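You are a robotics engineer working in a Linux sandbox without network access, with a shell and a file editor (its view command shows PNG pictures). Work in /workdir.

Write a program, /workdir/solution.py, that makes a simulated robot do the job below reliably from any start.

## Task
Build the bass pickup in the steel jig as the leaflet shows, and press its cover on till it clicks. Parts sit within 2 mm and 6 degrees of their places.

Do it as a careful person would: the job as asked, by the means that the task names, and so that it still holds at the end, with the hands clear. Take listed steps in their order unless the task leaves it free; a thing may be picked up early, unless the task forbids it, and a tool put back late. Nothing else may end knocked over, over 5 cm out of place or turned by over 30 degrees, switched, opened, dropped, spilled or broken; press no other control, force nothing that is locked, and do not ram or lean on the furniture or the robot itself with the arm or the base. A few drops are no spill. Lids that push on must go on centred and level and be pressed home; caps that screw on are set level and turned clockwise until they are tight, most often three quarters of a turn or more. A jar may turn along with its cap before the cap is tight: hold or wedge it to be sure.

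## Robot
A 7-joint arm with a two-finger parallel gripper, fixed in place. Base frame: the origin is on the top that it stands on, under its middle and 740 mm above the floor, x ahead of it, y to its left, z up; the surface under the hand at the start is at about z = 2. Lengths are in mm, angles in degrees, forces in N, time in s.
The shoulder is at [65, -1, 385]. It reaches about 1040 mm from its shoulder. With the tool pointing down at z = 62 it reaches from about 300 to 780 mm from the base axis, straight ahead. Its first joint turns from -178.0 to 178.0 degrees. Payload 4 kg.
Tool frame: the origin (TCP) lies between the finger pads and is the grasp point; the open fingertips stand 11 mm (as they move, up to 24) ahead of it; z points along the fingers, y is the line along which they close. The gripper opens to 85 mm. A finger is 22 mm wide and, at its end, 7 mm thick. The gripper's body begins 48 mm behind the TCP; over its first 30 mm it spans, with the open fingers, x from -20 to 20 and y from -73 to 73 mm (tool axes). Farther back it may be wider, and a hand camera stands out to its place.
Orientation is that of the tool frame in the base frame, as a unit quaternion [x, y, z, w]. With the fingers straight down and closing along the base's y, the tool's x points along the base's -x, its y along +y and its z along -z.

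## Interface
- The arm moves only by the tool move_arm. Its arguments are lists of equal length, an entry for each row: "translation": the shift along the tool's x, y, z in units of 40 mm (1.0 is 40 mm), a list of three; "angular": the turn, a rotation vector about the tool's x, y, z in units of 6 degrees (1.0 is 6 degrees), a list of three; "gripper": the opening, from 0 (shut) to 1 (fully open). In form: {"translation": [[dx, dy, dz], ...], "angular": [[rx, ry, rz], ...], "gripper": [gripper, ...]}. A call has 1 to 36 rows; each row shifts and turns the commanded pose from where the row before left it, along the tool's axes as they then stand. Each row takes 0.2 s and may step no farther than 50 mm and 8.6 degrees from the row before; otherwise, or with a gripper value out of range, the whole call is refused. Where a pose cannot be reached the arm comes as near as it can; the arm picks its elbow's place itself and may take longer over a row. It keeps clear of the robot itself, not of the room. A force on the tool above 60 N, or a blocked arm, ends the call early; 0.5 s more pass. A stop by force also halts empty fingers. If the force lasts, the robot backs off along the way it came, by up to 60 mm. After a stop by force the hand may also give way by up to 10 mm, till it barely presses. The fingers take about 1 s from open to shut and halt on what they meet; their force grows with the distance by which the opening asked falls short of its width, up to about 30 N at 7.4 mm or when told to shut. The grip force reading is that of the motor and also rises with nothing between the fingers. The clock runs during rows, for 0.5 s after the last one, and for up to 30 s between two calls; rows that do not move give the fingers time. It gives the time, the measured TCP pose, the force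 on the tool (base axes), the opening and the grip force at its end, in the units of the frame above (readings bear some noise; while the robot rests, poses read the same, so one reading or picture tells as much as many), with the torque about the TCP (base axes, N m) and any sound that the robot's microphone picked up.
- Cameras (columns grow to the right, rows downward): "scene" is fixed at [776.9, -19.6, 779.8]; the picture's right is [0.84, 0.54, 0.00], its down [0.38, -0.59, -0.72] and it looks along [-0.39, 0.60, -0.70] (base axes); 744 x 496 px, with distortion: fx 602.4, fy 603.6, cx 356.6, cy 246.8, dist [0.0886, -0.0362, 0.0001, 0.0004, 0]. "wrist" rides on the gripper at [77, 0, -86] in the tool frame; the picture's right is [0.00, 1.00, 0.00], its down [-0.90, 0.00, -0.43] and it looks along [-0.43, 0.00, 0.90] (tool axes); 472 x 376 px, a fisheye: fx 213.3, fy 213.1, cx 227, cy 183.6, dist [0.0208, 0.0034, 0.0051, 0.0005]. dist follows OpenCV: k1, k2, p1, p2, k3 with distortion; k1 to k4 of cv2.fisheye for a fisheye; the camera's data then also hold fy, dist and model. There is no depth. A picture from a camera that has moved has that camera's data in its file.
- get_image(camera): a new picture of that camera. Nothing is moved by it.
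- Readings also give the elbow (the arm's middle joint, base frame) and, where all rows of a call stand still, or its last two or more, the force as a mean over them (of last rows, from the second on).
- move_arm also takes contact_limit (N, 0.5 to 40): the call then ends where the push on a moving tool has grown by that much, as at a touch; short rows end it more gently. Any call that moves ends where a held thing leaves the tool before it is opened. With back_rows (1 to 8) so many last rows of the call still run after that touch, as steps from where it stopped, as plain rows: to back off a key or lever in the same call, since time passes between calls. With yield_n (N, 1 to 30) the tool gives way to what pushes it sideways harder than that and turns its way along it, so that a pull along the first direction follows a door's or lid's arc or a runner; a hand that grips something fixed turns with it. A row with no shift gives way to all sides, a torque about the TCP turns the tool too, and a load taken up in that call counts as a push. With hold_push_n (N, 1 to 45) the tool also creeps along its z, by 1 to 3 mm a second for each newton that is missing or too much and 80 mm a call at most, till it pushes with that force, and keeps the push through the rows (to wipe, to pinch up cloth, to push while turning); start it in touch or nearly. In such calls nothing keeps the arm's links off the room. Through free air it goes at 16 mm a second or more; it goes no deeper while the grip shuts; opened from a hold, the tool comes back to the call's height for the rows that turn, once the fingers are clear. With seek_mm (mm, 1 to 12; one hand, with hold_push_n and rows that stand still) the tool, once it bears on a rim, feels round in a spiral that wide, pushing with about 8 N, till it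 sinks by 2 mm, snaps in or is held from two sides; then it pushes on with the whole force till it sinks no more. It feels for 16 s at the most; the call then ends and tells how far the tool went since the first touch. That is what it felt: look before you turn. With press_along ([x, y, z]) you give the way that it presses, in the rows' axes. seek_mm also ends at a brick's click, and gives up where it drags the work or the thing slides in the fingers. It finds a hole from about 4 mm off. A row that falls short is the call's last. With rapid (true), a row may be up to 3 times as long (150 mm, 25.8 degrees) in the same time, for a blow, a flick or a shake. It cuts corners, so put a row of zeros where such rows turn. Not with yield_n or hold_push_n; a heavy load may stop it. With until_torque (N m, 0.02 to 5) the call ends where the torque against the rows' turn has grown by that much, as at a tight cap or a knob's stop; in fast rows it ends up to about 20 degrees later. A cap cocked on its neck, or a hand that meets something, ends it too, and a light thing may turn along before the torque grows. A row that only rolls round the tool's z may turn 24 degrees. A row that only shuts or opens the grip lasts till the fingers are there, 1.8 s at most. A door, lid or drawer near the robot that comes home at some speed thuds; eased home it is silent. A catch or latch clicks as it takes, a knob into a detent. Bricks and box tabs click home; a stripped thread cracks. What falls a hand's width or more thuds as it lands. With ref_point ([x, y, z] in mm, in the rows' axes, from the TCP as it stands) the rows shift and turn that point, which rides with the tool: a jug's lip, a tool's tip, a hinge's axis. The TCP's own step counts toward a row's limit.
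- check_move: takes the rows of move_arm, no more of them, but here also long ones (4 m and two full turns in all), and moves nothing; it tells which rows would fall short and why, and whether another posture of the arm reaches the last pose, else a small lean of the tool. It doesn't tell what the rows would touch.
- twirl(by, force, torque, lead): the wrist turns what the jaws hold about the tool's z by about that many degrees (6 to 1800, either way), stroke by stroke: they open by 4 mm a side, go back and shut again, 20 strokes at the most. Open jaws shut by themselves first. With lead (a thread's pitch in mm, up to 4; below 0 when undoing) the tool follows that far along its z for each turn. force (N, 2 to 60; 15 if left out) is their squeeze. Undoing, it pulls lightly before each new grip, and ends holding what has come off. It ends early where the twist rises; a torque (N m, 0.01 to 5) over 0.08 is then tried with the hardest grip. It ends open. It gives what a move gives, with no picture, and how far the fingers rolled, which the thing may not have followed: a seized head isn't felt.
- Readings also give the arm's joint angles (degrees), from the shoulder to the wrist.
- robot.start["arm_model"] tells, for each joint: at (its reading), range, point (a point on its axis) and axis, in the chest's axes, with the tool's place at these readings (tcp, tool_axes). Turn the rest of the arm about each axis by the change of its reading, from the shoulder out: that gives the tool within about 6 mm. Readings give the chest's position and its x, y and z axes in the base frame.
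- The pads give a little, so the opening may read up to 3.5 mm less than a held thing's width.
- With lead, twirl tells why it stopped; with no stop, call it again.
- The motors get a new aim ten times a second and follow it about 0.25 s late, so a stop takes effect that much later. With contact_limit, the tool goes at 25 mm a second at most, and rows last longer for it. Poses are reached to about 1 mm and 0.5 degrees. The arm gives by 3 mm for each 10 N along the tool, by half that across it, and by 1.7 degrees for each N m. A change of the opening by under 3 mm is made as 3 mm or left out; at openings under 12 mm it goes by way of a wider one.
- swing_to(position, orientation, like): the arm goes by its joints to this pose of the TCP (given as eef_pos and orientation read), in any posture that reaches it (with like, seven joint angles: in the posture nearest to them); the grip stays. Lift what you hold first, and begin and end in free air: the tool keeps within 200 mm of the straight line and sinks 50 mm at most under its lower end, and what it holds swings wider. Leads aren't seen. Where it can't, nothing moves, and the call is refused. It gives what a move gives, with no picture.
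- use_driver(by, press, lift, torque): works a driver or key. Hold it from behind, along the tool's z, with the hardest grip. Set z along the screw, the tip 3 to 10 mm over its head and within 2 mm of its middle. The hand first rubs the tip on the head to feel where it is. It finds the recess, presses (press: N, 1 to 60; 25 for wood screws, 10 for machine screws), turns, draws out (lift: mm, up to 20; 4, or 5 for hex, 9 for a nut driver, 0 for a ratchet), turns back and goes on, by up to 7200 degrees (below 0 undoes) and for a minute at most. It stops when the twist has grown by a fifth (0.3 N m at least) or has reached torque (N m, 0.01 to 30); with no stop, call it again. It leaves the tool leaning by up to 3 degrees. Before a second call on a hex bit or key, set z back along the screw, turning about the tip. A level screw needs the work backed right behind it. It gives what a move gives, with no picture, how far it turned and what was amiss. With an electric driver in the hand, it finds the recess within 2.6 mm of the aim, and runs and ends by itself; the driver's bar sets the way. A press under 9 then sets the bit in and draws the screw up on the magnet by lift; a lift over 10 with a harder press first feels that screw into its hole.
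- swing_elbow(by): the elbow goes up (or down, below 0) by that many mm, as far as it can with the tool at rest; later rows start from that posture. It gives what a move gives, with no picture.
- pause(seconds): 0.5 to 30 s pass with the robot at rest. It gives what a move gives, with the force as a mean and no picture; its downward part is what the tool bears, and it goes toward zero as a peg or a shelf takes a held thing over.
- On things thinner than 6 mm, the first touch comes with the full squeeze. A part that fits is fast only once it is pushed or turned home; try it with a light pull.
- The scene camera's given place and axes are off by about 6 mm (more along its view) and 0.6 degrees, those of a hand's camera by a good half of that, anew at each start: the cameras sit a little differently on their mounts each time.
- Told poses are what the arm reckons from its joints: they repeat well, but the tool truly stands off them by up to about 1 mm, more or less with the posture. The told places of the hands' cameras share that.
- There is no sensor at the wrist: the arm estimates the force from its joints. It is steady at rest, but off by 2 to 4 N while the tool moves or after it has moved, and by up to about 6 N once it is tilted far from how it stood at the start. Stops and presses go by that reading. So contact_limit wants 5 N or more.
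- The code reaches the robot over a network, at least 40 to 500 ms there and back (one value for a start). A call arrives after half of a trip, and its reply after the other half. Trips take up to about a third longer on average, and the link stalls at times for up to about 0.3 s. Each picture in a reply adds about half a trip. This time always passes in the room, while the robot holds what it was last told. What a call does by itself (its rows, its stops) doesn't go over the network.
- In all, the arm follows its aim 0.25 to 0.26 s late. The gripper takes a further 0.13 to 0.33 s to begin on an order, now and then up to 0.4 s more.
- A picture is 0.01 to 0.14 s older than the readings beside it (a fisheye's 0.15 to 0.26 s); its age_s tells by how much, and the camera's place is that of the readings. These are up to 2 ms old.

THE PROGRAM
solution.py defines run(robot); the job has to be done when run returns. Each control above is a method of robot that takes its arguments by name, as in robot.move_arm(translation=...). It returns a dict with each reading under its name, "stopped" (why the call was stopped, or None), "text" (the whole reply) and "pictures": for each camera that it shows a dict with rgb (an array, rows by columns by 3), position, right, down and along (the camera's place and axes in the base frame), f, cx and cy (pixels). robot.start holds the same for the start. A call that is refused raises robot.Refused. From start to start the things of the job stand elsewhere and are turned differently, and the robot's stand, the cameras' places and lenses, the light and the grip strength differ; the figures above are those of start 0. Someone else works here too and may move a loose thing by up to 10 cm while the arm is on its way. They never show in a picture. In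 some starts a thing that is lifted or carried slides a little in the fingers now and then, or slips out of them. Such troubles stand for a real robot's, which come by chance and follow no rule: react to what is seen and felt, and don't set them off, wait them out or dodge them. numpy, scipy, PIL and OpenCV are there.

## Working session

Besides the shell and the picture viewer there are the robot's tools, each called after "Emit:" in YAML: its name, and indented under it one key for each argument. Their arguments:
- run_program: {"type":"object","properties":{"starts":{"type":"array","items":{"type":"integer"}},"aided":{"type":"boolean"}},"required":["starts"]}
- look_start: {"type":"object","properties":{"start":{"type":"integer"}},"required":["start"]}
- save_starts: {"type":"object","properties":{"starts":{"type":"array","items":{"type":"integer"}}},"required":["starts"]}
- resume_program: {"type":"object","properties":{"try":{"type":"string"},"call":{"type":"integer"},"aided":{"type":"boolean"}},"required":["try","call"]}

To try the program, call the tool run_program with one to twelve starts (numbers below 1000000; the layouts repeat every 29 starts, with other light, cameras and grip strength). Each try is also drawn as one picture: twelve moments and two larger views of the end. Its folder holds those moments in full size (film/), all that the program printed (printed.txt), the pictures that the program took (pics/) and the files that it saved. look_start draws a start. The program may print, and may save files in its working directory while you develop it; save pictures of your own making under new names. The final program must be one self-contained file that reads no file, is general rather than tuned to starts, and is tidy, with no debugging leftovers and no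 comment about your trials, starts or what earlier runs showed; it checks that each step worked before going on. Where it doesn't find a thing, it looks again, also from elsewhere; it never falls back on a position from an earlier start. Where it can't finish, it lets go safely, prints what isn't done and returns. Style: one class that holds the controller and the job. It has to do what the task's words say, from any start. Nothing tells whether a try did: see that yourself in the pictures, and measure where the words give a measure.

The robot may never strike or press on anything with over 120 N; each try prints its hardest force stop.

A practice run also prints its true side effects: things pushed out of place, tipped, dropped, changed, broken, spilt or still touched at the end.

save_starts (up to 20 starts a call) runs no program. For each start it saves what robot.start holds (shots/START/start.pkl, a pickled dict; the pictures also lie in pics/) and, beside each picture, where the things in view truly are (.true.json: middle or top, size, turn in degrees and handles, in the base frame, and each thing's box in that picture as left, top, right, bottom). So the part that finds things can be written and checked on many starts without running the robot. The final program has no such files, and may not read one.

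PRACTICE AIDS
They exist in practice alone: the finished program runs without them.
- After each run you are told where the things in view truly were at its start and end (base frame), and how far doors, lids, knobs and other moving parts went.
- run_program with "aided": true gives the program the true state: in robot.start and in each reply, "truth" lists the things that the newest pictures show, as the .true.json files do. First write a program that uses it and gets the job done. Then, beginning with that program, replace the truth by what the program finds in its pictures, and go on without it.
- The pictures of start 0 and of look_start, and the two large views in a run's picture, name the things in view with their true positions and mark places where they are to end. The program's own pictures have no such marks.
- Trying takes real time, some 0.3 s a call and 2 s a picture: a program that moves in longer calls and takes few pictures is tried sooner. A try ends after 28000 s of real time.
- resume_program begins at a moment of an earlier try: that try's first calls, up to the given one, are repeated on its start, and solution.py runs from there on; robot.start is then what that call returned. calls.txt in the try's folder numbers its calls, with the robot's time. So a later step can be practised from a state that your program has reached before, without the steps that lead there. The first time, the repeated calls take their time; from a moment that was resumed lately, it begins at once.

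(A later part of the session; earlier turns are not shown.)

View /workdir/start0/pics/000_scene.png

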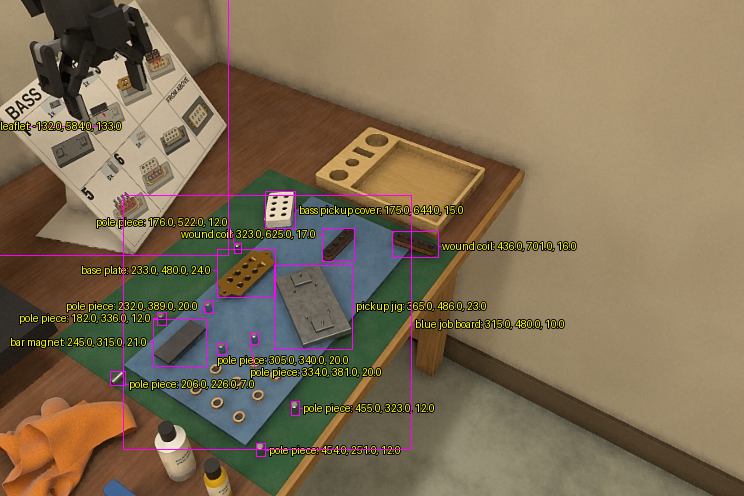

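```bash
cd /workdir && cut -c1-230 runs/013_start30/dbg.txt | head -130
```

```text
1   move 13 [385. 221. 174.] [-0.6   0.5   0.2   0.32  0.16  0.08] [ 50  32  22 115 -21  36  76] 3.5 85.3 [-1.3, -1.0, -0.5]   
3   move 5 [255. 301. 174.] [-0.1   0.2   0.4   0.   -0.16 -0.16] [ 74  29  24 122 -22  32  55] 5.6 60.3 [-1.0, -2.7, -0.1]   
5   move 5 [385. 381. 174.] [-0.2   0.6  -0.1   0.24 -0.24 -0.16] [ 64  42  24  93 -21  48  58] 7.6 30.4 [-2.1, -2.3, -0.3]   
7   move 5 [255. 461. 174.] [-0.2  -0.3   0.4  -0.24 -0.08 -0.16] [ 82  42  24  94 -22  48  41] 9.7 55.2 [-1.4, -0.7, 0.4]   
9   move 5 [385. 541. 174.] [ 0.1   0.2  -0.2   0.08 -0.08 -0.08] [ 69  57  24  60 -22  66  43] 11.7 30.4 [-1.0, -0.8, -0.3]   
11   move 5 [255. 621. 174.] [ 0.5   0.6  -0.3  -0.16  0.   -0.16] [ 82  59  24  54 -22  70  29] 13.8 60.3 [-2.4, 0.4, 0.0]   
12 survey jig 345,479,15 t1 0.86; plate 232,480,18 t0 0.62; cover 192,614,17 t9 0.77; magnet 244,315,20 t0 0.81; coil 437,659,16 t13 0.69; coil 443,438,13 t15 0.68; pole 300,626,19 t3 0.56; pole 253,384,18 t2 0.56; pole 354,224,11
13   move 12 [313.21 477.54  79.76] [ 0.41  1.07  1.06  0.23 -0.11  0.38] [ 83  59  38  87 -45  49 -24] 27.9 85.3 [-2.6, -1.5, 1.0]   
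14   elbow [ 67  54   9  87 -12  39 -48] 30.2 None
16   move 14 [353.01 448.92  79.76] [ 0.09 -0.4   0.66  0.04 -0.32 -0.1 ] [ 47  55 -16  86  20  40  31] 34.1 85.3 [-1.1, -1.3, 0.6]   
17  jig 0.78 [ 0.03  0.43  0.42 -1.01  0.22  0.06]
17 STEP magnet 1 34.1
18   move 6 [243.48 316.87  88.81] [ 0.18 -0.48  0.16 -0.06  0.01  0.15] [ 61  46  -6 109  18  39   7] 36.5 45.2 [-1.5, -0.9, 0.0]   
19  sighted magnet 0.9 [-0.24  0.    0.71  0.63 -0.63  0.14]
19  grasp [  1.93  -0.   -23.21  -0.   -15.    -0.  ] 45.0 10
20   move 4 [244.32 316.37  57.55] [ 0.45 -0.43  0.45  0.08 -0.04  0.28] [ 60  50  -6 109  19  34   7] 38.5 45.2 [-1.6, -1.9, 1.4]   
21   move 6 [244.37 316.37  44.55] [-0.35 -0.47  0.54 -0.    0.04  0.29] [ 60  52  -5 109  19  32   6] 40.4 45.2 [-1.9, -2.6, 1.6]   
22   move 1 [244.23 316.23  44.41] [-0.27 -0.13  0.28  0.04  0.11 -0.13] [ 60  52  -5 109  19  32   7] 42.8 32.1 [-1.7, -2.2, 1.9]   
23   move 5 [244.19 316.13  69.35] [ 0.49 -0.69 -0.8  -0.13  0.08 -0.07] [ 60  49  -6 109  19  35   7] 44.6 32.1 [-1.5, -1.1, 0.5]   
24   move 11 [344.87 481.15  68.07] [ 0.7  -0.37  0.09  0.13 -0.41  0.02] [58 66 -9 62 16 66 18] 47.5 32.1 [-1.4, -0.1, -0.8]   
25  hold 0.78 [-0.77  0.03 -1.08  0.24 -0.09  0.07]
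25  jig 0.81 [ 0.12 -0.11  0.09 -0.01 -0.02  0.19]
26   move 2 [344.87 482.12  58.25] [ 0.11  0.33 -0.29 -0.07  0.15  0.21] [59 66 -9 62 16 65 17] 49.1 32.1 [-1.9, -1.1, -0.4]   
27  hold 0.71 [ 0.1   0.05  0.03  0.05 -0.2  -0.3 ]
27  jig 0.74 [-0.4  -0.09 -0.11 -0.01  0.01 -0.1 ]
28   move 1 [344.98 481.72  56.6 ] [ 0.59 -0.28  0.36 -0.11 -0.06 -0.17] [59 67 -8 62 16 65 17] 50.3 32.1 [-1.5, -1.7, -1.0]   
29   move 8 [344.95 481.77  47.6 ] [-0.52 -0.05 -1.31 -0.11 -0.06 -0.17] [59 67 -8 62 16 64 17] 53.0 32.1 [-1.4, -0.9, 2.1]  stopped in row 8: the force on the tool changed by as much as was asked; the commanded pose now lies on t
30  hold 0.61 [ 0.17  0.13 -1.82  0.11  1.02  0.29]
30  seat magnet drop 0.0 gap -1.2 [-0.02  0.14 -1.92  0.04  1.08  0.48]
31   move 1 [344.94 481.78  49.  ] [-0.18 -0.04  0.05 -0.11 -0.06 -0.17] [59 67 -8 62 16 64 17] 54.6 37.9 [-1.3, -0.7, 1.8]   
32   move 4 [344.84 481.73  89.  ] [-0.47  0.06 -0.5  -0.08 -0.04 -0.12] [59 63 -9 62 16 68 18] 56.1 37.9 [-2.0, -1.8, -0.2]   
33  jig 0.75 [ 0.09  0.11 -0.08 -0.01  0.01 -0.02]
33  seated 0.77 [-1.11 -0.21  0.03  0.01  0.14  0.31]
33 STEP plate 1 56.1
34   move 4 [237.93 479.72  80.17] [-0.08  0.13 -0.45 -0.17 -0.01 -0.04] [ 55  52 -16  96  12  30  13] 58.3 64.8 [-0.1, 0.0, 1.0]   
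35  sighted plate 0.85 [-0.28 -0.05  0.49 -0.7  -0.17  0.08]
35  grasp [ -0.38   1.43 -16.72   4.     5.     0.17] 65.0 19
36   move 4 [235.07 479.4   49.79] [-0.33  0.16  0.35  0.2  -0.34 -0.05] [ 57  55 -14  96  13  26  12] 60.3 64.8 [-1.7, -1.3, 1.9]   
37   move 6 [234.09 479.4   35.83] [ 0.1   0.12  0.03  0.19 -0.33  0.11] [ 57  57 -14  96  13  25  12] 62.2 64.8 [-0.6, -0.7, 2.4]   
38   move 1 [234.12 479.43  35.82] [-0.16  0.1   0.3   0.22  0.17  0.07] [ 57  57 -14  96  13  24  12] 64.3 51.9 [-1.4, -0.4, 0.9]   
39   move 5 [234.14 479.39  60.72] [ 0.06  0.11 -0.58 -0.01  0.12  0.04] [ 56  54 -15  97  13  27  12] 66.0 51.9 [-2.4, -1.7, -1.6]   
40   move 4 [344.95 479.02  68.04] [-0.03  0.05  0.14 -0.26  0.13 -0.02] [ 49  56 -14  87  16  33  19] 67.7 51.9 [-0.4, -0.5, 0.3]   
41  hold 0.74 [-0.08 -0.27  0.07 -2.24  0.88  0.06]
41  jig 0.79 [ 0.26  0.11  0.08  0.   -0.   -0.08]
42   move 3 [345.18 479.16  57.04] [ 0.43 -0.82 -0.78 -0.06 -0.09 -0.08] [ 46  57 -16  86  15  33  22] 69.5 51.9 [-2.1, -0.8, -0.5]   
43  hold 0.79 [ 0.08  0.07 -0.11 -1.27 -0.68 -0.08]
43  jig 0.79 [-0.24  0.13  0.21 -0.   -0.   -0.08]
44   move 1 [345.49 479.04  55.86] [ 0.47  0.2  -0.11 -0.19 -0.07 -0.09] [ 46  58 -17  85  15  35  22] 70.8 51.9 [-2.2, -1.7, -0.4]   
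45   move 8 [345.46 479.09  46.48] [-0.38  0.14 -0.07 -0.19 -0.07 -0.09] [ 46  59 -17  85  15  34  22] 73.1 51.9 [-1.6, -1.2, 1.2]   
46  hold 0.77 [ 0.    0.02 -0.4  -0.36 -0.06  0.05]
46  seat plate drop 0.1 gap -0.3 [-0.41 -0.18 -0.26 -0.56  0.    0.13]
47   move 1 [345.5  478.97  46.48] [-0.15  0.09 -0.24  0.36 -0.05 -0.12] [ 45  60 -17  84  15  35  23] 74.7 57.5 [-0.8, -1.2, 1.1]   
48   move 5 [348.13 478.92  86.46] [ 0.18  0.26 -0.04  0.16  0.05 -0.01] [ 44  56 -18  84  14  39  23] 76.5 57.5 [-0.6, -1.5, 0.1]   
49  jig 0.58 [ 0.28 -0.4  -0.21 -0.02  0.02  0.08]
49  seated 0.79 [-0.02  0.13 -0.09 -0.02  0.    0.12]
49 STEP coil 2 76.5
50   move 7 [446.84 651.24  87.56] [ 0.59 -0.25  0.33 -0.12 -0.14  0.15] [ 53  72  -8  41   0  53 -12] 79.2 33.6 [-0.3, 0.2, 1.3]   
51  sighted coil 0.79 [-0.13  0.22 -0.24 -0.94 -2.23  0.14]
51  grasp [   2.91   -0.    -27.22   31.26    0.   -177.27] 33.8 24
52   move 4 [444.39 655.36  56.05] [ 0.35  0.37 -0.17 -0.03  0.16  0.13] [ 53  77  -9  36   0  55 -10] 81.2 33.6 [-1.6, -2.4, 2.0]   
53   move 6 [442.58 657.19  42.8 ] [-0.09 -0.03 -0.21 -0.03  0.16  0.13] [ 53  78  -9  35   0  55 -10] 83.3 33.6 [-0.9, -1.3, 1.0]   
54   move 1 [442.56 657.16  42.86] [ 0.13  0.06 -0.44 -0.02  0.11  0.09] [ 53  78  -9  35   0  55 -10] 84.8 20.9 [-1.0, -1.1, 1.3]   
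55   move 5 [442.6  657.14  67.99] [ 0.51 -0.4  -0.26 -0.01  0.08  0.06] [ 53  76  -9  35   0  56 -11] 86.5 20.9 [-0.1, -0.2, 0.5]   
56   move 11 [355.83 476.71  92.27] [-0.15  0.07 -0.2   0.21 -0.08 -0.19] [ 36  52 -22 100  15  14  27] 89.7 20.9 [-1.1, -1.1, -0.5]   
57  hold 0.77 [ 0.22  0.02  0.09  0.1  -0.11 -0.21]
57  jig 0.91 [-0.01  0.43 -0.07 -0.    0.01  0.1 ]
58   move 3 [355.41 476.96  81.11] [-0.09  0.29 -0.23  0.15 -0.19  0.17] [ 37  53 -21 100  15  13  27] 91.4 20.9 [-0.4, -2.7, 0.2]   
59  hold 0.75 [ 0.01  0.17  0.27 -0.01  0.15  0.23]
59  jig 0.88 [-0.06 -0.08 -0.07 -0.    0.   -0.02]
60   move 1 [355.29 476.99  79.28] [ 0.12  0.41 -0.3   0.18  0.06 -0.15] [ 37  54 -21 100  15  12  27] 92.7 20.9 [-0.5, -2.9, 0.4]   
61   move 14 [355.25 477.07  63.28] [ 1.61 -0.06 -1.66  0.17 -0.11 -0.07] [ 37  55 -20 100  16  11  27] 96.2 20.9 [-1.9, -1.6, 3.4]   
62  hold 0.76 [ 0.29 -0.   -0.97  0.18 -2.04  0.36]
62  seat coil drop 0.0 gap 1.2 [ 0.6   0.13 -0.36 -0.05  2.15  0.48]
63   move 1 [355.24 477.35  63.92] [ 1.   -0.04 -1.11  0.12 -0.08 -0.05] [ 37  55 -20 100  16  11  27] 98.5 26.5 [-1.4, -1.3, -0.8]   
64   move 5 [355.43 477.51 104.33] [-0.27 -0.03  0.68  0.1   0.12 -0.11] [ 36  51 -22 100  15  15  27] 100.3 26.7 [-0.6, -1.8, -0.2]   
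65  jig 0.78 [ 0.46 -0.19 -0.09  0.01  0.04 -0.13]
65  seated 0.86 [ 0.14  0.29 -0.02 -0.    0.01  0.61]
65 STEP coil 1 100.3
66   move 5 [460.69 433.59  81.01] [-0.42 -0.21  0.94  0.36  0.08  0.09] [ 33  68 -19  57   6  67  21] 102.6 33.6 [-2.0, -0.9, 0.1]   
67  sighted coil 0.92 [ 0.16 -0.45  1.06 -0.28 -0.15 -0.2 ]
67  grasp [   0.      0.    -24.89    0.      0.   -180.  ] 33.8 11
68   move 4 [453.34 436.7   51.64] [-0.43  0.56  0.66 -0.19  0.2  -0.19] [ 34  70 -18  57   7  64  21] 104.6 33.6 [-1.6, -2.2, 2.3]   
69   move 6 [450.14 438.07  38.6 ] [ 0.05  0.86  0.8  -0.19  0.2  -0.19] [ 34  71 -18  57   7  63  21] 106.6 33.6 [0.7, 0.0, 0.4]   
70   move 1 [450.31 437.99  38.3 ] [ 0.13  0.56 -0.16 -0.13  0.14 -0.13] [ 34  71 -18  57   7  63  21] 108.1 20.9 [0.3, -0.2, 1.0]   
71   move 5 [450.49 437.96  63.3 ] [-0.74 -0.04  0.29 -0.09  0.1  -0.09] [ 34  69 -18  58   7  64  20] 109.8 20.9 [-0.4, -0.7, -0.7]   
72   move 8 [334.05 480.28  89.21] [ 0.02  0.35 -0.1   0.1   0.17 -0.01] [ 51  55 -16  83  18  43  16] 112.1 20.9 [-1.3, -1.9, 1.0]   
73  hold 0.71 [ 0.36  0.09 -0.31 -0.13 -0.3   0.8 ]
73  jig 0.79 [-0.04  0.21  0.21 -0.01 -0.01  0.22]
74   move 3 [333.66 480.45  78.73] [-0.56 -0.05  1.02 -0.16 -0.22 -0.02] [ 51  56 -15  83  18  41  15] 113.9 20.9 [-1.6, -2.4, 2.5]   
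75  hold 0.68 [-0.04  0.01  0.31  0.01 -1.21 -0.1 ]
75  jig 0.78 [ 0.08 -0.13 -0.14 -0.02  0.   -0.01]
76   move 1 [333.76 479.97  76.77] [ 0.73 -0.67 -0.11 -0.01  0.02  0.08] [ 51  56 -15  85  18  39  15] 115.2 20.9 [-2.5, -2.6, 1.1]   
77   move 7 [333.75 480.    68.9 ] [-0.31 -0.05  0.3   0.07 -0.06  0.08] [ 51  57 -15  85  19  38  15] 117.3 20.9 [-0.3, -0.3, -0.1]   
78  hold 0.68 [ 0.16 -0.16  0.09  0.05 -0.55 -0.25]
78  seat coil drop 6.6 gap 6.9 [-0.48  0.24  6.42  0.03  0.6  -0.33]
79   move 1 [333.73 479.91  68.81] [-0.    0.07 -0.29 -0.03  0.04  0.05] [ 51  56 -15  85  19  38  15] 118.8 26.7 [-0.2, -0.2, 0.3]   
80   move 5 [333.77 479.91 108.9 ] [-0.78  0.53 -0.73 -0.02  0.03  0.04] [ 50  52 -16  85  18  43  16] 120.5 26.7 [-1.0, -0.7, 0.1]   
81  jig 0.62 [ 0.08 -0.01 -0.02 -0.02  0.01 -0.2 ]
81  seated 0.79 [ 0.12  0.14 -0.1   0.   -0.06 -0.39]
81 STEP pole 8 120.5
82   move 5 [302.88 624.24  90.49] [ 0.51 -0.47 -0.18 -0.08 -0.33  0.13] [ 63  67 -10  51   8  60  -8] 122.8 22.8 [-1.2, -2.3, 0.2]   
83  sighted pole 0.62 [ 0.29  0.13 -0.06  1.18  1.98 -0.  ]
83  grasp [ -0.    0.  -26.1   0.   -0.   75. ] 22.5 8
84   move 3 [300.59 626.19  61.52] [ 0.19  0.14 -0.18  0.07 -0.25  0.2 ] [64 71 -9 47  8 61 -9] 124.8 22.8 [-2.6, -1.4, -0.3]   
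85   move 7 [300.29 626.35  45.53] [-0.62  0.66 -0.18  0.16 -0.19  0.2 ] [64 72 -9 47  8 60 -9] 126.9 22.8 [-2.2, -2.1, 0.1]   
86   move 1 [300.38 626.09  45.58] [-0.34  0.41 -0.33  0.12 -0.13  0.14] [64 72 -9 47  8 60 -9] 128.4 9.7 [-2.2, -2.0, 0.2]   
87   move 5 [300.45 625.95  70.68] [ 0.16 -0.25 -0.22  0.08 -0.09  0.1 ] [64 70 -9 47  8 62 -9] 130.1 9.7 [-2.7, -1.8, -0.6]   
88   move 10 [355.32 451.44  94.23] [-0.21  0.33  0.43 -0.09 -0.1  -0.07] [51 53 -9 86 11 41 -4] 132.9 9.7 [-1.5, -2.4, -0.6]   
89  hold 0.53 [ 0.04  0.29  0.18 -0.14  0.16 -0.  ]
89  jig 0.74 [-0.33  0.13 -0.31 -0.04  0.05 -0.05]
90   move 3 [355.1  451.21  82.95] [ 0.09  0.18  1.15 -0.03 -0.07 -0.12] [51 54 -8 86 11 40 -4] 134.6 9.7 [-2.0, -1.9, 0.0]   
91  hold 0.37 [-0.92  0.15  0.25 -0.3   0.06 -0.  ]
91  jig 0.71 [ 0.11  0.16 -0.28 -0.    0.07  0.08]
92   move 1 [354.98 451.43  81.21] [ 0.05  0.34 -0.09  0.   -0.01 -0.04] [51 54 -8 86 11 39 -4] 135.9 9.7 [-2.5, -2.2, -0.1]   
93   move 11 [354.97 451.45  68.14] [ 0.03  0.36  0.74 -0.09 -0.07 -0.04] [51 55 -8 86 11 38 -4] 138.8 9.7 [-0.9, -1.0, 1.5]   
94  hold 0.39 [ 0.45  0.37  0.15 -0.19  0.   -0.  ]
94  seat pole drop 4.4 gap 3.7 [-0.2  -0.35  3.69 -0.05  0.1   0.04]
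95   move 1 [355.07 451.4   67.92] [ 0.02  0.25  0.41  0.03  0.01 -0.03] [51 55 -8 86 11 38 -4] 140.5 15.3 [-1.2, -1.2, 1.6]   
96   move 5 [355.18 451.35 107.79] [ 0.18 -0.2  -0.61  0.06  0.17  0.08] [51 51 -9 86 10 42 -4] 142.2 15.3 [-0.9, -1.1, 0.3]   
97  jig 0.78 [-0.19 -0.07  0.22  0.03  0.04  0.08]
97  seated 0.41 [ 0.26  0.19 -0.01 -0.    0.    0.  ]
97 STEP pole 7 142.2
98   move 4 [255.31 385.67  90.83] [-0.46 -0.05  0.19 -0.19  0.56 -0.18] [ 56  47  -8 102   8  37 -12] 144.3 23.2 [0.1, -1.4, 1.2]   
99  sighted pole 0.72 [ 0.05  0.49 -0.03  1.08  0.48 -0.  ]
99  grasp [  0.5    0.5  -26.96   1.96  -4.74  44.97] 22.5 11
100   move 3 [255.   386.12  61.78] [-0.21  0.47  0.81 -0.01  0.29 -0.13] [ 55  52  -8 100   8  35 -11] 146.2 23.2 [-1.7, -2.1, 0.0]   
101   move 7 [254.7  386.32  45.79] [-0.15 -0.09  0.41 -0.01  0.29 -0.13] [ 56  54  -8 100   8  33 -12] 148.3 22.8 [-0.8, -2.6, 0.5]   
102   move 1 [254.64 386.28  45.67] [ 0.03 -0.04  0.27  0.18  0.16  0.31] [ 56  54  -8 100   8  33 -12] 149.8 9.7 [-0.6, -2.1, 0.6]   
103   move 5 [254.63 386.29  70.59] [0.14 0.51 0.26 0.13 0.12 0.22] [ 55  51  -9 100   8  36 -12] 151.6 9.7 [-1.6, -0.9, 0.1]   
104   move 9 [333.46 452.25  93.96] [-0.1  -0.26  0.57  0.15 -0.23  0.05] [ 51  55 -15  83  19  49  14] 154.2 9.7 [-1.1, -2.8, 0.5]   
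```

```bash
cd /workdir && grep -v "  move" runs/014_start30/dbg.txt | cut -c1-200; cat runs/014_start30/printed.txt | tail -30; ls runs/014_start30
```

```text
222   elbow [80 62 -5 66 17 51 45] 329.1 None
223  sighted cover 0.9 [-0.12  0.19  0.37 -0.01 -0.13 -0.04]
223  grasp [ -0.   0. -19.  -0.   0.   0.] 61.6 2
229  hold 0.71 [ 0.31 -0.02  0.25 -0.35 -0.17  0.09]
229  jig 0.71 [-0.77  0.11  0.26 -0.   -0.03 -0.48]
231  hold 0.75 [-0.32 -0.01 -0.27 -0.18  0.48 -0.01]
231  jig 0.75 [ 0.07  0.   -0.05 -0.01 -0.01  0.4 ]
233 H 16.5 [-0.24 -0.08 16.44  0.21 -0.13  0.02] [-0.8, -0.4, 0.9] [0.09, -0.04, -0.06] 48.4 
234 H 15.0 [-0.39 -0.08 14.34  0.21  0.03  0.02] [0.0, -0.8, 0.6] [0.12, 0.12, -0.04] 48.4 
235 H 13.5 [ 0.07  0.35 13.94 -0.28 -0.13  0.02] [-0.5, -0.8, 0.9] [0.09, 0.02, -0.08] 48.4 
236 H 12.0 [ 0.28  0.34 11.64 -0.28 -0.13  0.02] [0.4, -0.2, 1.0] [0.01, 0.17, -0.05] 48.4 
237 H 10.5 [ 0.38  0.34 10.84 -0.28 -0.13  0.02] [-0.9, -0.7, 0.6] [0.1, -0.03, -0.07] 48.4 
238 H 9.0 [-0.23  0.7   8.54  0.21  0.51  0.03] [-1.5, -0.5, 1.7] [0.08, -0.12, 0.0] 48.4 
239 H 7.5 [ 0.13 -0.5   7.34  0.21  0.03  0.02] [-1.2, -0.5, 2.0] [0.09, -0.06, -0.05] 48.4 
240 H 6.0 [0.04 0.59 6.34 0.21 0.03 0.02] [-1.0, -0.7, 1.3] [0.15, -0.03, -0.04] 48.4 
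241 H 4.5 [ 0.3   0.23  4.44 -0.28 -0.13  0.02] [-1.2, -0.7, 1.8] [0.05, -0.09, 0.0] 48.4 
242 H 3.0 [-0.6  -0.07  3.43 -0.28 -0.13  0.02] [-1.8, 0.3, 1.2] [-0.06, -0.21, -0.02] 48.4 
243 H 1.5 [-0.39 -0.18  1.23 -0.28 -0.13  0.02] [-1.0, 0.1, 0.7] [-0.03, -0.1, 0.02] 48.4 
244 H 0.0 [ 0.21 -0.32  0.54  0.21 -0.13  0.02] [-2.3, -0.5, 2.7] [-0.08, -0.15, 0.0] 48.4 
245 H -1.5 [ 0.23 -0.35  0.24  0.13  0.11  0.02] [-2.4, -0.6, 4.4] [-0.21, -0.22, -0.01] 48.4 
246 H -3.0 [ 0.48 -0.36  0.14 -0.19  0.27  0.02] [-2.3, -1.2, 7.5] [-0.3, -0.29, -0.02] 48.4 
247 H -4.5 [ 0.45 -0.39  0.14 -0.27  0.35  0.02] [-2.5, -1.9, 9.6] [-0.32, -0.3, -0.02] 48.4 
248 H -6.0 [ 0.61 -0.39  0.04 -0.27  0.19  0.02] [-3.1, -1.7, 12.6] [-0.37, -0.29, -0.02] 48.4 
249 H -7.5 [ 0.61 -0.49  0.04 -0.27  0.19  0.02] [-3.5, -2.3, 14.2] [-0.37, -0.28, -0.03] 48.4 
250  hold 0.64 [-0.27 -0.04  0.35  2.74  0.21  0.22]
257 H 8.0 [ 0.1   0.36 -7.33 -0.14 -0.08  0.11] [-1.1, -1.5, 1.9] [0.24, 0.0, -0.06] 70.4 
258 H 6.5 [ 0.1   0.45 -5.53 -0.14 -0.08  0.11] [-0.7, -1.8, 0.9] [0.31, 0.04, -0.06] 70.4 
259 H 5.0 [ 0.41  0.35 -4.24 -0.14 -0.08  0.11] [0.2, -1.1, 0.1] [0.2, 0.18, -0.06] 70.4 
260 H 3.5 [ 0.11 -0.86 -3.34 -0.14 -0.08  0.11] [-0.2, -0.8, 0.7] [0.15, 0.16, -0.04] 70.4 
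261 H 2.0 [ 0.01  0.44 -1.43 -0.14 -0.08  0.11] [-0.5, -0.5, 0.9] [0.15, 0.08, -0.02] 70.4 
262 H 0.5 [ 0.02  0.03 -0.54 -0.14 -0.08  0.11] [-1.8, -0.5, 0.9] [0.15, -0.06, 0.0] 70.4 
263 H -1.0 [ 0.12 -0.07 -0.24 -0.03  0.03  0.11] [-2.3, -1.2, 3.1] [0.2, -0.11, 0.0] 70.8 
264 H -2.5 [ 0.42 -0.17  0.36  0.09  0.03 -0.24] [-3.6, -2.3, 7.2] [0.13, -0.17, -0.01] 71.3 
265 H -4.0 [ 0.62 -1.36 -0.94  0.2   0.15 -0.24] [-3.9, -0.8, 10.7] [-0.04, -0.22, -0.04] 67.2 
266 H -5.5 [ 0.62 -1.56 -0.74  0.2   0.15 -0.24] [-3.8, -1.5, 13.4] [-0.08, -0.2, -0.04] 67.6 
267 H -7.0 [ 0.63 -1.86 -0.64  0.2   0.15 -0.24] [-4.0, -1.9, 15.2] [-0.13, -0.19, -0.04] 68.0 
268 H -8.5 [ 0.63 -1.86 -0.54  0.31  0.15 -0.12] [-4.4, -1.4, 16.6] [-0.14, -0.18, -0.04] 68.0 
269 H -10.0 [ 0.53 -1.97 -0.04  0.2   0.15 -0.12] [-5.1, -2.2, 19.9] [-0.19, -0.19, -0.04] 68.5 
270 H -11.5 [ 0.73 -2.07  0.26  0.31  0.15 -0.12] [-5.3, -2.9, 21.6] [-0.17, -0.14, -0.04] 68.7 
271 H -13.0 [ 0.63 -1.97  0.96 -0.03  0.15 -0.24] [-5.6, -4.0, 23.6] [-0.26, -0.13, -0.06] 68.7 snap
272 H -14.5 [ 0.63 -2.17  1.16 -0.14  0.15 -0.24] [-5.6, -4.2, 26.3] [-0.33, -0.14, -0.06] 69.2 snap
Traceback (most recent call last):
  File "solution.py", line 1172, in run
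    j.look(); j.glide(tool(50)); j.look()
              ~~~~~~~^^^^^^^^^^
  File "solution.py", line 798, in glide
    return self.move(line(self.aim, target, step, angle=min(2 * step, 6)), **options)
           ~~~~~~~~~^^^^^^^^^^^^^^^^^^^^^^^^^^^^^^^^^^^^^^^^^^^^^^^^^^^^^^^^^^^^^^^^^
  File "solution.py", line 788, in move
    raise InterruptedError(stopped)
InterruptedError: stopped in row 4: the held thing left the tool; the commanded pose is now the measured one
calls.txt
dbg.txt
film
film.png
pics
printed.txt
solution.py
tap.pkl
```

```bash
cd /workdir && cat dev/vcalls.py; cat runs/014_start30/calls.txt | tail -30 | cut -c1-150; ls runs/014_start30/pics | tail; ls runs/014_start30/film
```

```text
from lib import *
# usage: vcalls.py run call... [-b x0,y0,x1,y1] [-z zoom] [-n cols]
a=sys.argv[1:]; box=(116,90,356,330); z=2; n=3
for f in('-b','-z','-n'):
    if f in a:
        i=a.index(f); v=a[i+1]; del a[i:i+2]
        if f=='-b': box=tuple(map(int,v.split(',')))
        elif f=='-z': z=float(v)
        else: n=int(v)
d=glob.glob(ROOT+f'runs/{a[0]}*')[0]
V={v.call:v for v in tap_views(d+'/tap.pkl')}
if len(a)==1: print(list(V)); sys.exit()
ims=[]
for c in map(int,a[1:]):
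    c=min(V,key=lambda k:abs(k-c)) if c>=0 else sorted(V)[c]
    im=cv2.resize(np.ascontiguousarray(V[c].lens['rgb'][box[1]:box[3],box[0]:box[2],::-1]),None,fx=z,fy=z,interpolation=cv2.INTER_CUBIC)
    cv2.putText(im,str(c),(5,20),0,0.7,(0,255,255),2); ims.append(im)
cv2.imwrite(ROOT+'tmp/a.png',tile(ims,n))
245 360.5 s move_arm
246 361.8 s move_arm
247 363.2 s move_arm
248 364.5 s move_arm
249 365.8 s move_arm
250 366.0 s get_image
251 368.4 s move_arm
252 370.1 s move_arm
253 370.3 s get_image
254 373.5 s move_arm
255 373.8 s get_image
256 374.8 s move_arm
257 376.2 s move_arm
258 377.5 s move_arm
259 378.8 s move_arm
260 380.1 s move_arm
261 381.5 s move_arm
262 382.8 s move_arm
263 384.1 s move_arm
264 385.4 s move_arm
265 387.3 s move_arm
266 388.6 s move_arm
267 389.9 s move_arm
268 391.3 s move_arm
269 392.6 s move_arm
270 393.9 s move_arm
271 395.3 s move_arm
272 396.6 s move_arm
273 396.8 s get_image
274 398.2 s move_arm
268_wrist.json
268_wrist.png
288_wrist.json
288_wrist.png
292_wrist.json
292_wrist.png
294_wrist.json
294_wrist.png
313_wrist.json
313_wrist.png
00_0s.png
01_34s.png
02_53s.png
03_75s.png
04_99s.png
05_119s.png
06_150s.png
07_180s.png
08_226s.png
09_283s.png
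10_333s.png
11_398s.png
```

View /workdir/runs/014_start30/film.png

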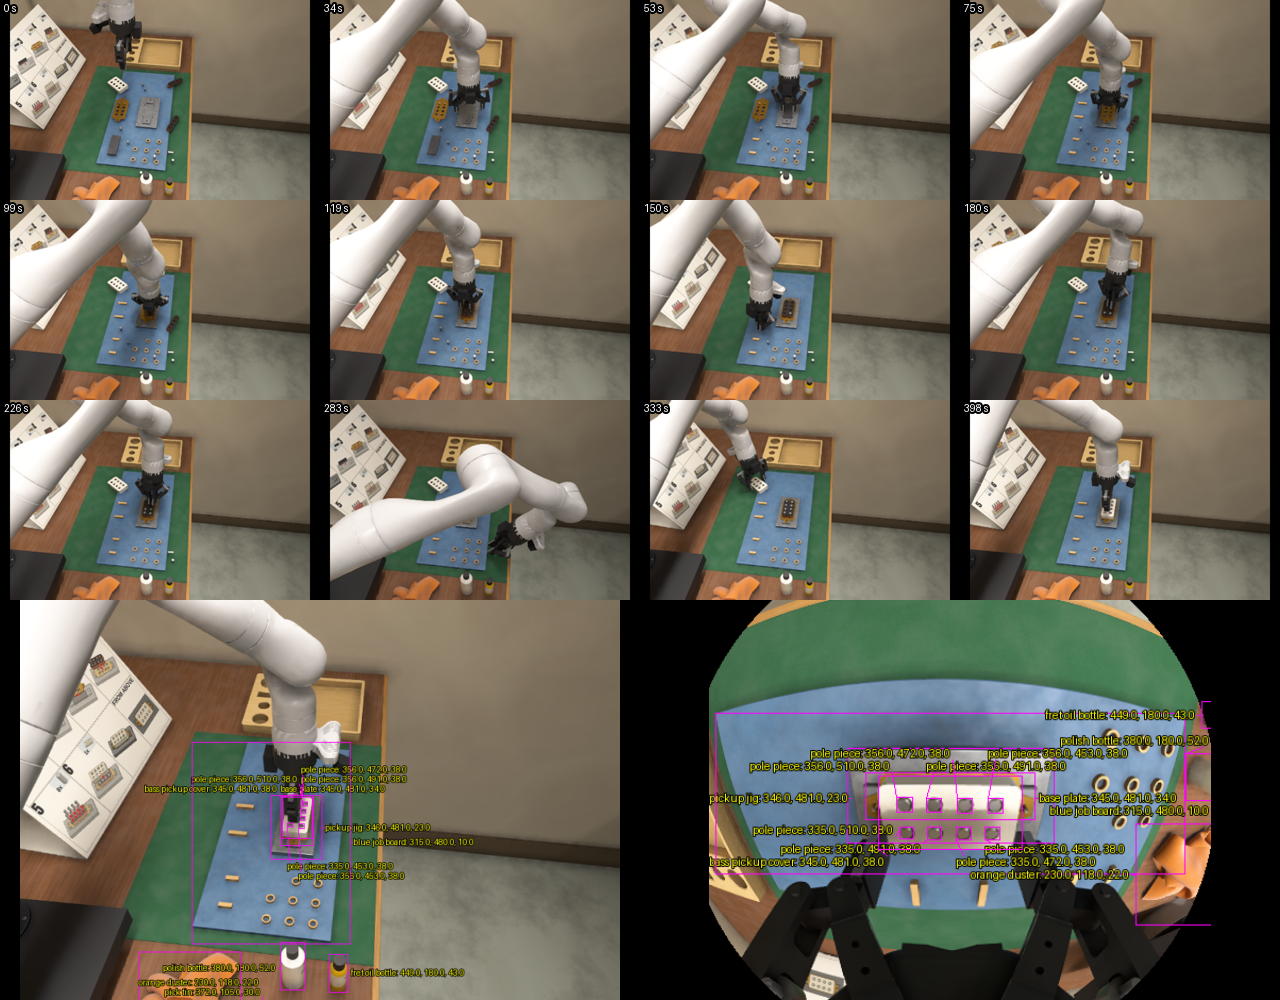

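```bash
cd /workdir && for r in runs/01[0-3]*; do echo $r; grep -E "sighted|seat |seated|SETBACK|park" $r/dbg.txt | awk '{printf "%s ", $0; print ""}' | cut -c1-110 | head -60; done | awk '/^runs/{print;next}{print}' | grep -vE "seat pole|seated 0.[0-5].*-0.    0.    0" | head -120
```

```text
runs/010_start44
 sighted magnet 0.92 [-0.77 -0.68  0.63  0.05 -0.95 -0.44] 
 seat magnet drop 0.0 [-0.54 -0.66  1.72 -0.08 -0.19 -0.13] 
 seated 0.83 [ 1.45 -0.42 -0.07  0.    0.01 -0.22] 
 sighted plate 0.87 [ 0.2  -0.88  1.46 -1.04 -0.77 -0.22] 
 seat plate drop 0.0 [ 0.95 -0.57 -0.97  0.12 -0.29  0.07] 
 seated 0.78 [ 1.11 -0.45 -0.17 -0.01  0.   -0.05] 
 sighted coil 0.76 [-0.88 -0.25  0.62 -0.04 -0.84 -0.19] 
 seat coil drop 0.0 [-0.33  0.51  2.33 -0.01  0.09 -0.02] 
 seated 0.82 [-1.19  0.2  -0.04 -0.   -0.01  0.09] 
 sighted lying coil 0.74 [-0.41 -0.02  0.08  0.02  0.04 -0.26] 
 park [549.91 478.86  34.64] (array([-23.85, -38.99,   0.  ]), np.float64(37.75425859800251)) 0.0 
 sighted coil 0.1 [ 0.99  0.06 -0.09 -0.04 -0.28  3.14] 
 sighted pole 0.56 [-0.02  0.61 -0.01  1.42  0.43 -0.  ] 
 seated 0.58 [ 1.55  0.09 -0.01  0.01 -0.01  0.  ] 
 sighted pole 0.63 [ 0.16  0.02 -0.02 -0.31 -0.66 -0.  ] 
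 seated 0.62 [ 0.26 -1.28 -0.01  0.    0.01  0.  ] 
 sighted pole 0.61 [-0.13 -0.31 -0.15  2.73 -0.25 -0.  ] 
 seated 0.57 [ 0.75 -1.02 -0.02  0.01  0.01  0.  ] 
 sighted pole 0.64 [-0.45 -0.12 -0.09  2.15 -0.89  0.  ] 
 seated 0.43 [ 0.23 -1.01 -0.02  0.    0.   -0.  ] 
 sighted pole 0.66 [ 0.01  0.73 -0.05  2.12  1.68 -0.  ] 
 seated 0.56 [-0.45 -0.2  -0.01 -0.   -0.01  0.  ] 
 sighted pole 0.63 [ 0.09  0.5  -0.01  0.17 -1.92 -0.  ] 
 seated 0.42 [ 0.21 -0.33 -0.01  0.    0.   -0.  ] 
 sighted pole 0.6 [-0.61  0.39 -0.04  1.94 -0.21  0.  ] 
 seated 0.6 [ 0.2  -1.37 -0.03  0.01 -0.01 -0.  ] 
 sighted pole 0.59 [-0.61 -0.03 -0.09  0.24  0.78 -0.  ] 
 seated 0.44 [ 0.23 -1.51 -0.03  0.    0.   -0.  ] 
 sighted cover 0.92 [-0.45  0.06  0.49  0.24  0.41 -0.01] 
 seat cover drop 0.0 [ 0.27 -0.9  12.72  0.03  0.04  0.19] 
 seated 0.62 [ 1.37  0.28 -0.2   0.01  0.05 -0.26] 
runs/011_start44
runs/012_start44
runs/013_start30
19  sighted magnet 0.9 [-0.24  0.    0.71  0.63 -0.63  0.14] 
30  seat magnet drop 0.0 gap -1.2 [-0.02  0.14 -1.92  0.04  1.08  0.48] 
33  seated 0.77 [-1.11 -0.21  0.03  0.01  0.14  0.31] 
35  sighted plate 0.85 [-0.28 -0.05  0.49 -0.7  -0.17  0.08] 
46  seat plate drop 0.1 gap -0.3 [-0.41 -0.18 -0.26 -0.56  0.    0.13] 
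49  seated 0.79 [-0.02  0.13 -0.09 -0.02  0.    0.12] 
51  sighted coil 0.79 [-0.13  0.22 -0.24 -0.94 -2.23  0.14] 
62  seat coil drop 0.0 gap 1.2 [ 0.6   0.13 -0.36 -0.05  2.15  0.48] 
65  seated 0.86 [ 0.14  0.29 -0.02 -0.    0.01  0.61] 
67  sighted coil 0.92 [ 0.16 -0.45  1.06 -0.28 -0.15 -0.2 ] 
78  seat coil drop 6.6 gap 6.9 [-0.48  0.24  6.42  0.03  0.6  -0.33] 
81  seated 0.79 [ 0.12  0.14 -0.1   0.   -0.06 -0.39] 
83  sighted pole 0.62 [ 0.29  0.13 -0.06  1.18  1.98 -0.  ] 
99  sighted pole 0.72 [ 0.05  0.49 -0.03  1.08  0.48 -0.  ] 
113  seated 0.46 [ 0.08 -0.11 -0.01  0.    0.   -0.  ] 
115  sighted pole 0.58 [-0.46 -0.   -0.06  1.16  0.34 -0.  ] 
129  seated 0.49 [ 0.15  0.15 -0.   -0.   -0.    0.  ] 
131  sighted pole 0.61 [ 0.11  0.31 -0.04  0.54 -2.23 -0.  ] 
145  seated 0.45 [ 0.13 -0.04 -0.    0.   -0.   -0.  ] 
147  sighted pole 0.73 [-0.32  0.49 -0.08  1.62  0.85  0.  ] 
161  seated 0.51 [ 0.08 -0.27 -0.01  0.    0.   -0.  ] 
163  sighted pole 0.61 [-0.3   0.55 -0.11  1.87 -1.68 -0.  ] 
177  seated 0.46 [ 0.34  0.37 -0.   -0.   -0.    0.  ] 
179  sighted pole 0.63 [ 0.3   0.4  -0.12  1.05  1.56 -0.  ] 
195  sighted lying pole 0.75 [ 3.61 -1.03  0.51  0.   -0.14  2.08] 
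199  park [367.49 600.27  31.7 ] (array([ -0.04, -55.  ,   0.  ]), np.float64(-0.04565766132107324)) 1.1083019
206  sighted pole 0.65 [-0.11 -0.17 -0.09 -1.86  1.13 -0.  ] 
220  seated 0.45 [ 0.27  0.04 -0.01 -0.   -0.    0.  ] 
223  sighted cover 0.89 [ 0.03  0.08  0.37 -0.47  0.29 -0.12] 
227  park [239.91 614.95  36.8 ] (array([ 0., -0.,  0.]), np.float64(89.95434233867896)) 0.0 
233  sighted cover 0.88 [-0.04 -0.41  0.8  -0.2  -0.03 -0.27] 
237  park [239.91 616.05  36.2 ] (array([-0., -0.,  0.]), np.float64(89.95434233867896)) 0.0 
243  sighted cover 0.9 [ 0.81 -0.11  1.01 -0.59  0.32  0.16] 
247  park [239.91 615.49  36.79] (array([-0., -0.,  0.]), np.float64(89.95434233867896)) 0.0 
253  sighted cover 0.89 [ 1.15 -0.15  0.79 -0.38  0.36 -0.01] 
257  park [239.91 614.83  35.7 ] (array([-0., -0.,  0.]), np.float64(89.95434233867896)) 0.0 
263  sighted cover 0.88 [ 0.05  0.27  0.81 -0.66  0.13  0.02] 
267  park [239.91 615.31  36.8 ] (array([-0., -0.,  0.]), np.float64(89.95434233867896)) 0.0 
273  sighted cover 0.88 [ 1.46 -1.09  0.73 -0.41  0.34  0.09] 
277  park [239.91 615.53  36.07] (array([-0., -0.,  0.]), np.float64(89.95434233867896)) 0.0 
283  sighted cover 0.89 [ 0.6  -0.48  0.63 -0.26  0.23 -0.09] 
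287  park [239.91 615.32  36.46] (array([ 0., -0.,  0.]), np.float64(89.95434233867896)) 0.0 
293  sighted cover 0.88 [ 0.28  0.19  0.94 -0.27  0.08  0.17] 
297  park [239.91 615.29  36.56] (array([-0., -0.,  0.]), np.float64(89.95434233867896)) 0.0 
303  sighted cover 0.88 [ 0.3  -0.39  0.88 -0.45  0.23  0.08] 
307  park [239.91 615.52  36.93] (array([ 0., -0.,  0.]), np.float64(89.95434233867896)) 0.0 
313  sighted cover 0.89 [ 0.75 -0.23  1.22 -0.59  0.36 -0.03] 
317  park [239.91 615.23  36.38] (array([-0., -0.,  0.]), np.float64(89.95434233867896)) 0.0 
323  sighted cover 0.89 [ 0.96 -0.19  0.93 -0.46  0.17  0.17] 
327  park [239.91 615.38  36.47] (array([ 0., -0.,  0.]), np.float64(89.95434233867896)) 0.0 
runs/013_start44
18  sighted magnet 0.92 [ 0.15 -0.2   0.58  1.14 -0.07  0.26] 
29  seat magnet drop 0.0 gap 2.7 [ 0.46 -0.37  2.06 -0.37 -0.9   0.3 ] 
32  seated 0.8 [ 1.4  -0.41 -0.09  0.01  0.01 -0.12] 
34  sighted plate 0.87 [ 0.06 -1.29  1.09 -1.63 -0.33 -0.2 ] 
45  seat plate drop 0.0 gap -0.8 [ 0.38 -0.16 -1.11  0.01  0.26  0.05] 
48  seated 0.76 [ 0.87  0.11 -0.28 -0.03  0.01 -0.12] 
50  sighted coil 0.76 [-0.87  0.24  0.29  0.73 -1.37 -0.01] 
61  seat coil drop 0.0 gap 9.1 [ 0.3  -0.27  8.96 -0.46  0.2  -0.35] 
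66  seat coil drop 0.0 gap 10.6 [ 0.22  0.1  10.3  -0.19  0.46 -0.31] 
71  seat coil drop 0.0 gap 3.7 [ 3.35  0.08  2.98  0.05 -0.93  0.42] 
74  seated 0.48 [ 0.45 -0.31 -0.05  0.    0.    0.54] 
77  sighted lying coil 0.72 [-0.34 -0.02  0.03 -0.01  0.05 -0.24] 
81  park [349.75 383.32  42.85] (array([38.99, 23.86, -0.  ]), np.float64(52.26256492991655)) 0.0 
87  sighted coil 0.17 [ 0.27  0.49  0.11 -0.32 -0.04 -2.51] 
87 SETBACK the coil is not where it was 
102  sighted coil 0.79 [ 0.44  0.44  0.74  0.01 -0.66  0.25] 
113  seat coil drop 5.0 gap 6.0 [0.29 0.28 5.95 0.2  0.02 0.4 ] 
116  seated 0.71 [ 0.27  0.   -0.07 -0.   -0.03  0.68] 
118  sighted pole 0.6 [-0.45  0.44 -0.01  1.09  0.27  0.  ] 
137  seated 0.45 [-0.12 -0.2  -0.    0.01 -0.    0.  ] 
139  sighted pole 0.56 [-0.42  0.88  0.    1.61  0.75  0.  ] 
185 SETBACK the pole does not go in 
240 SETBACK the pole does not go in 
295 SETBACK the pole does not go in 
```

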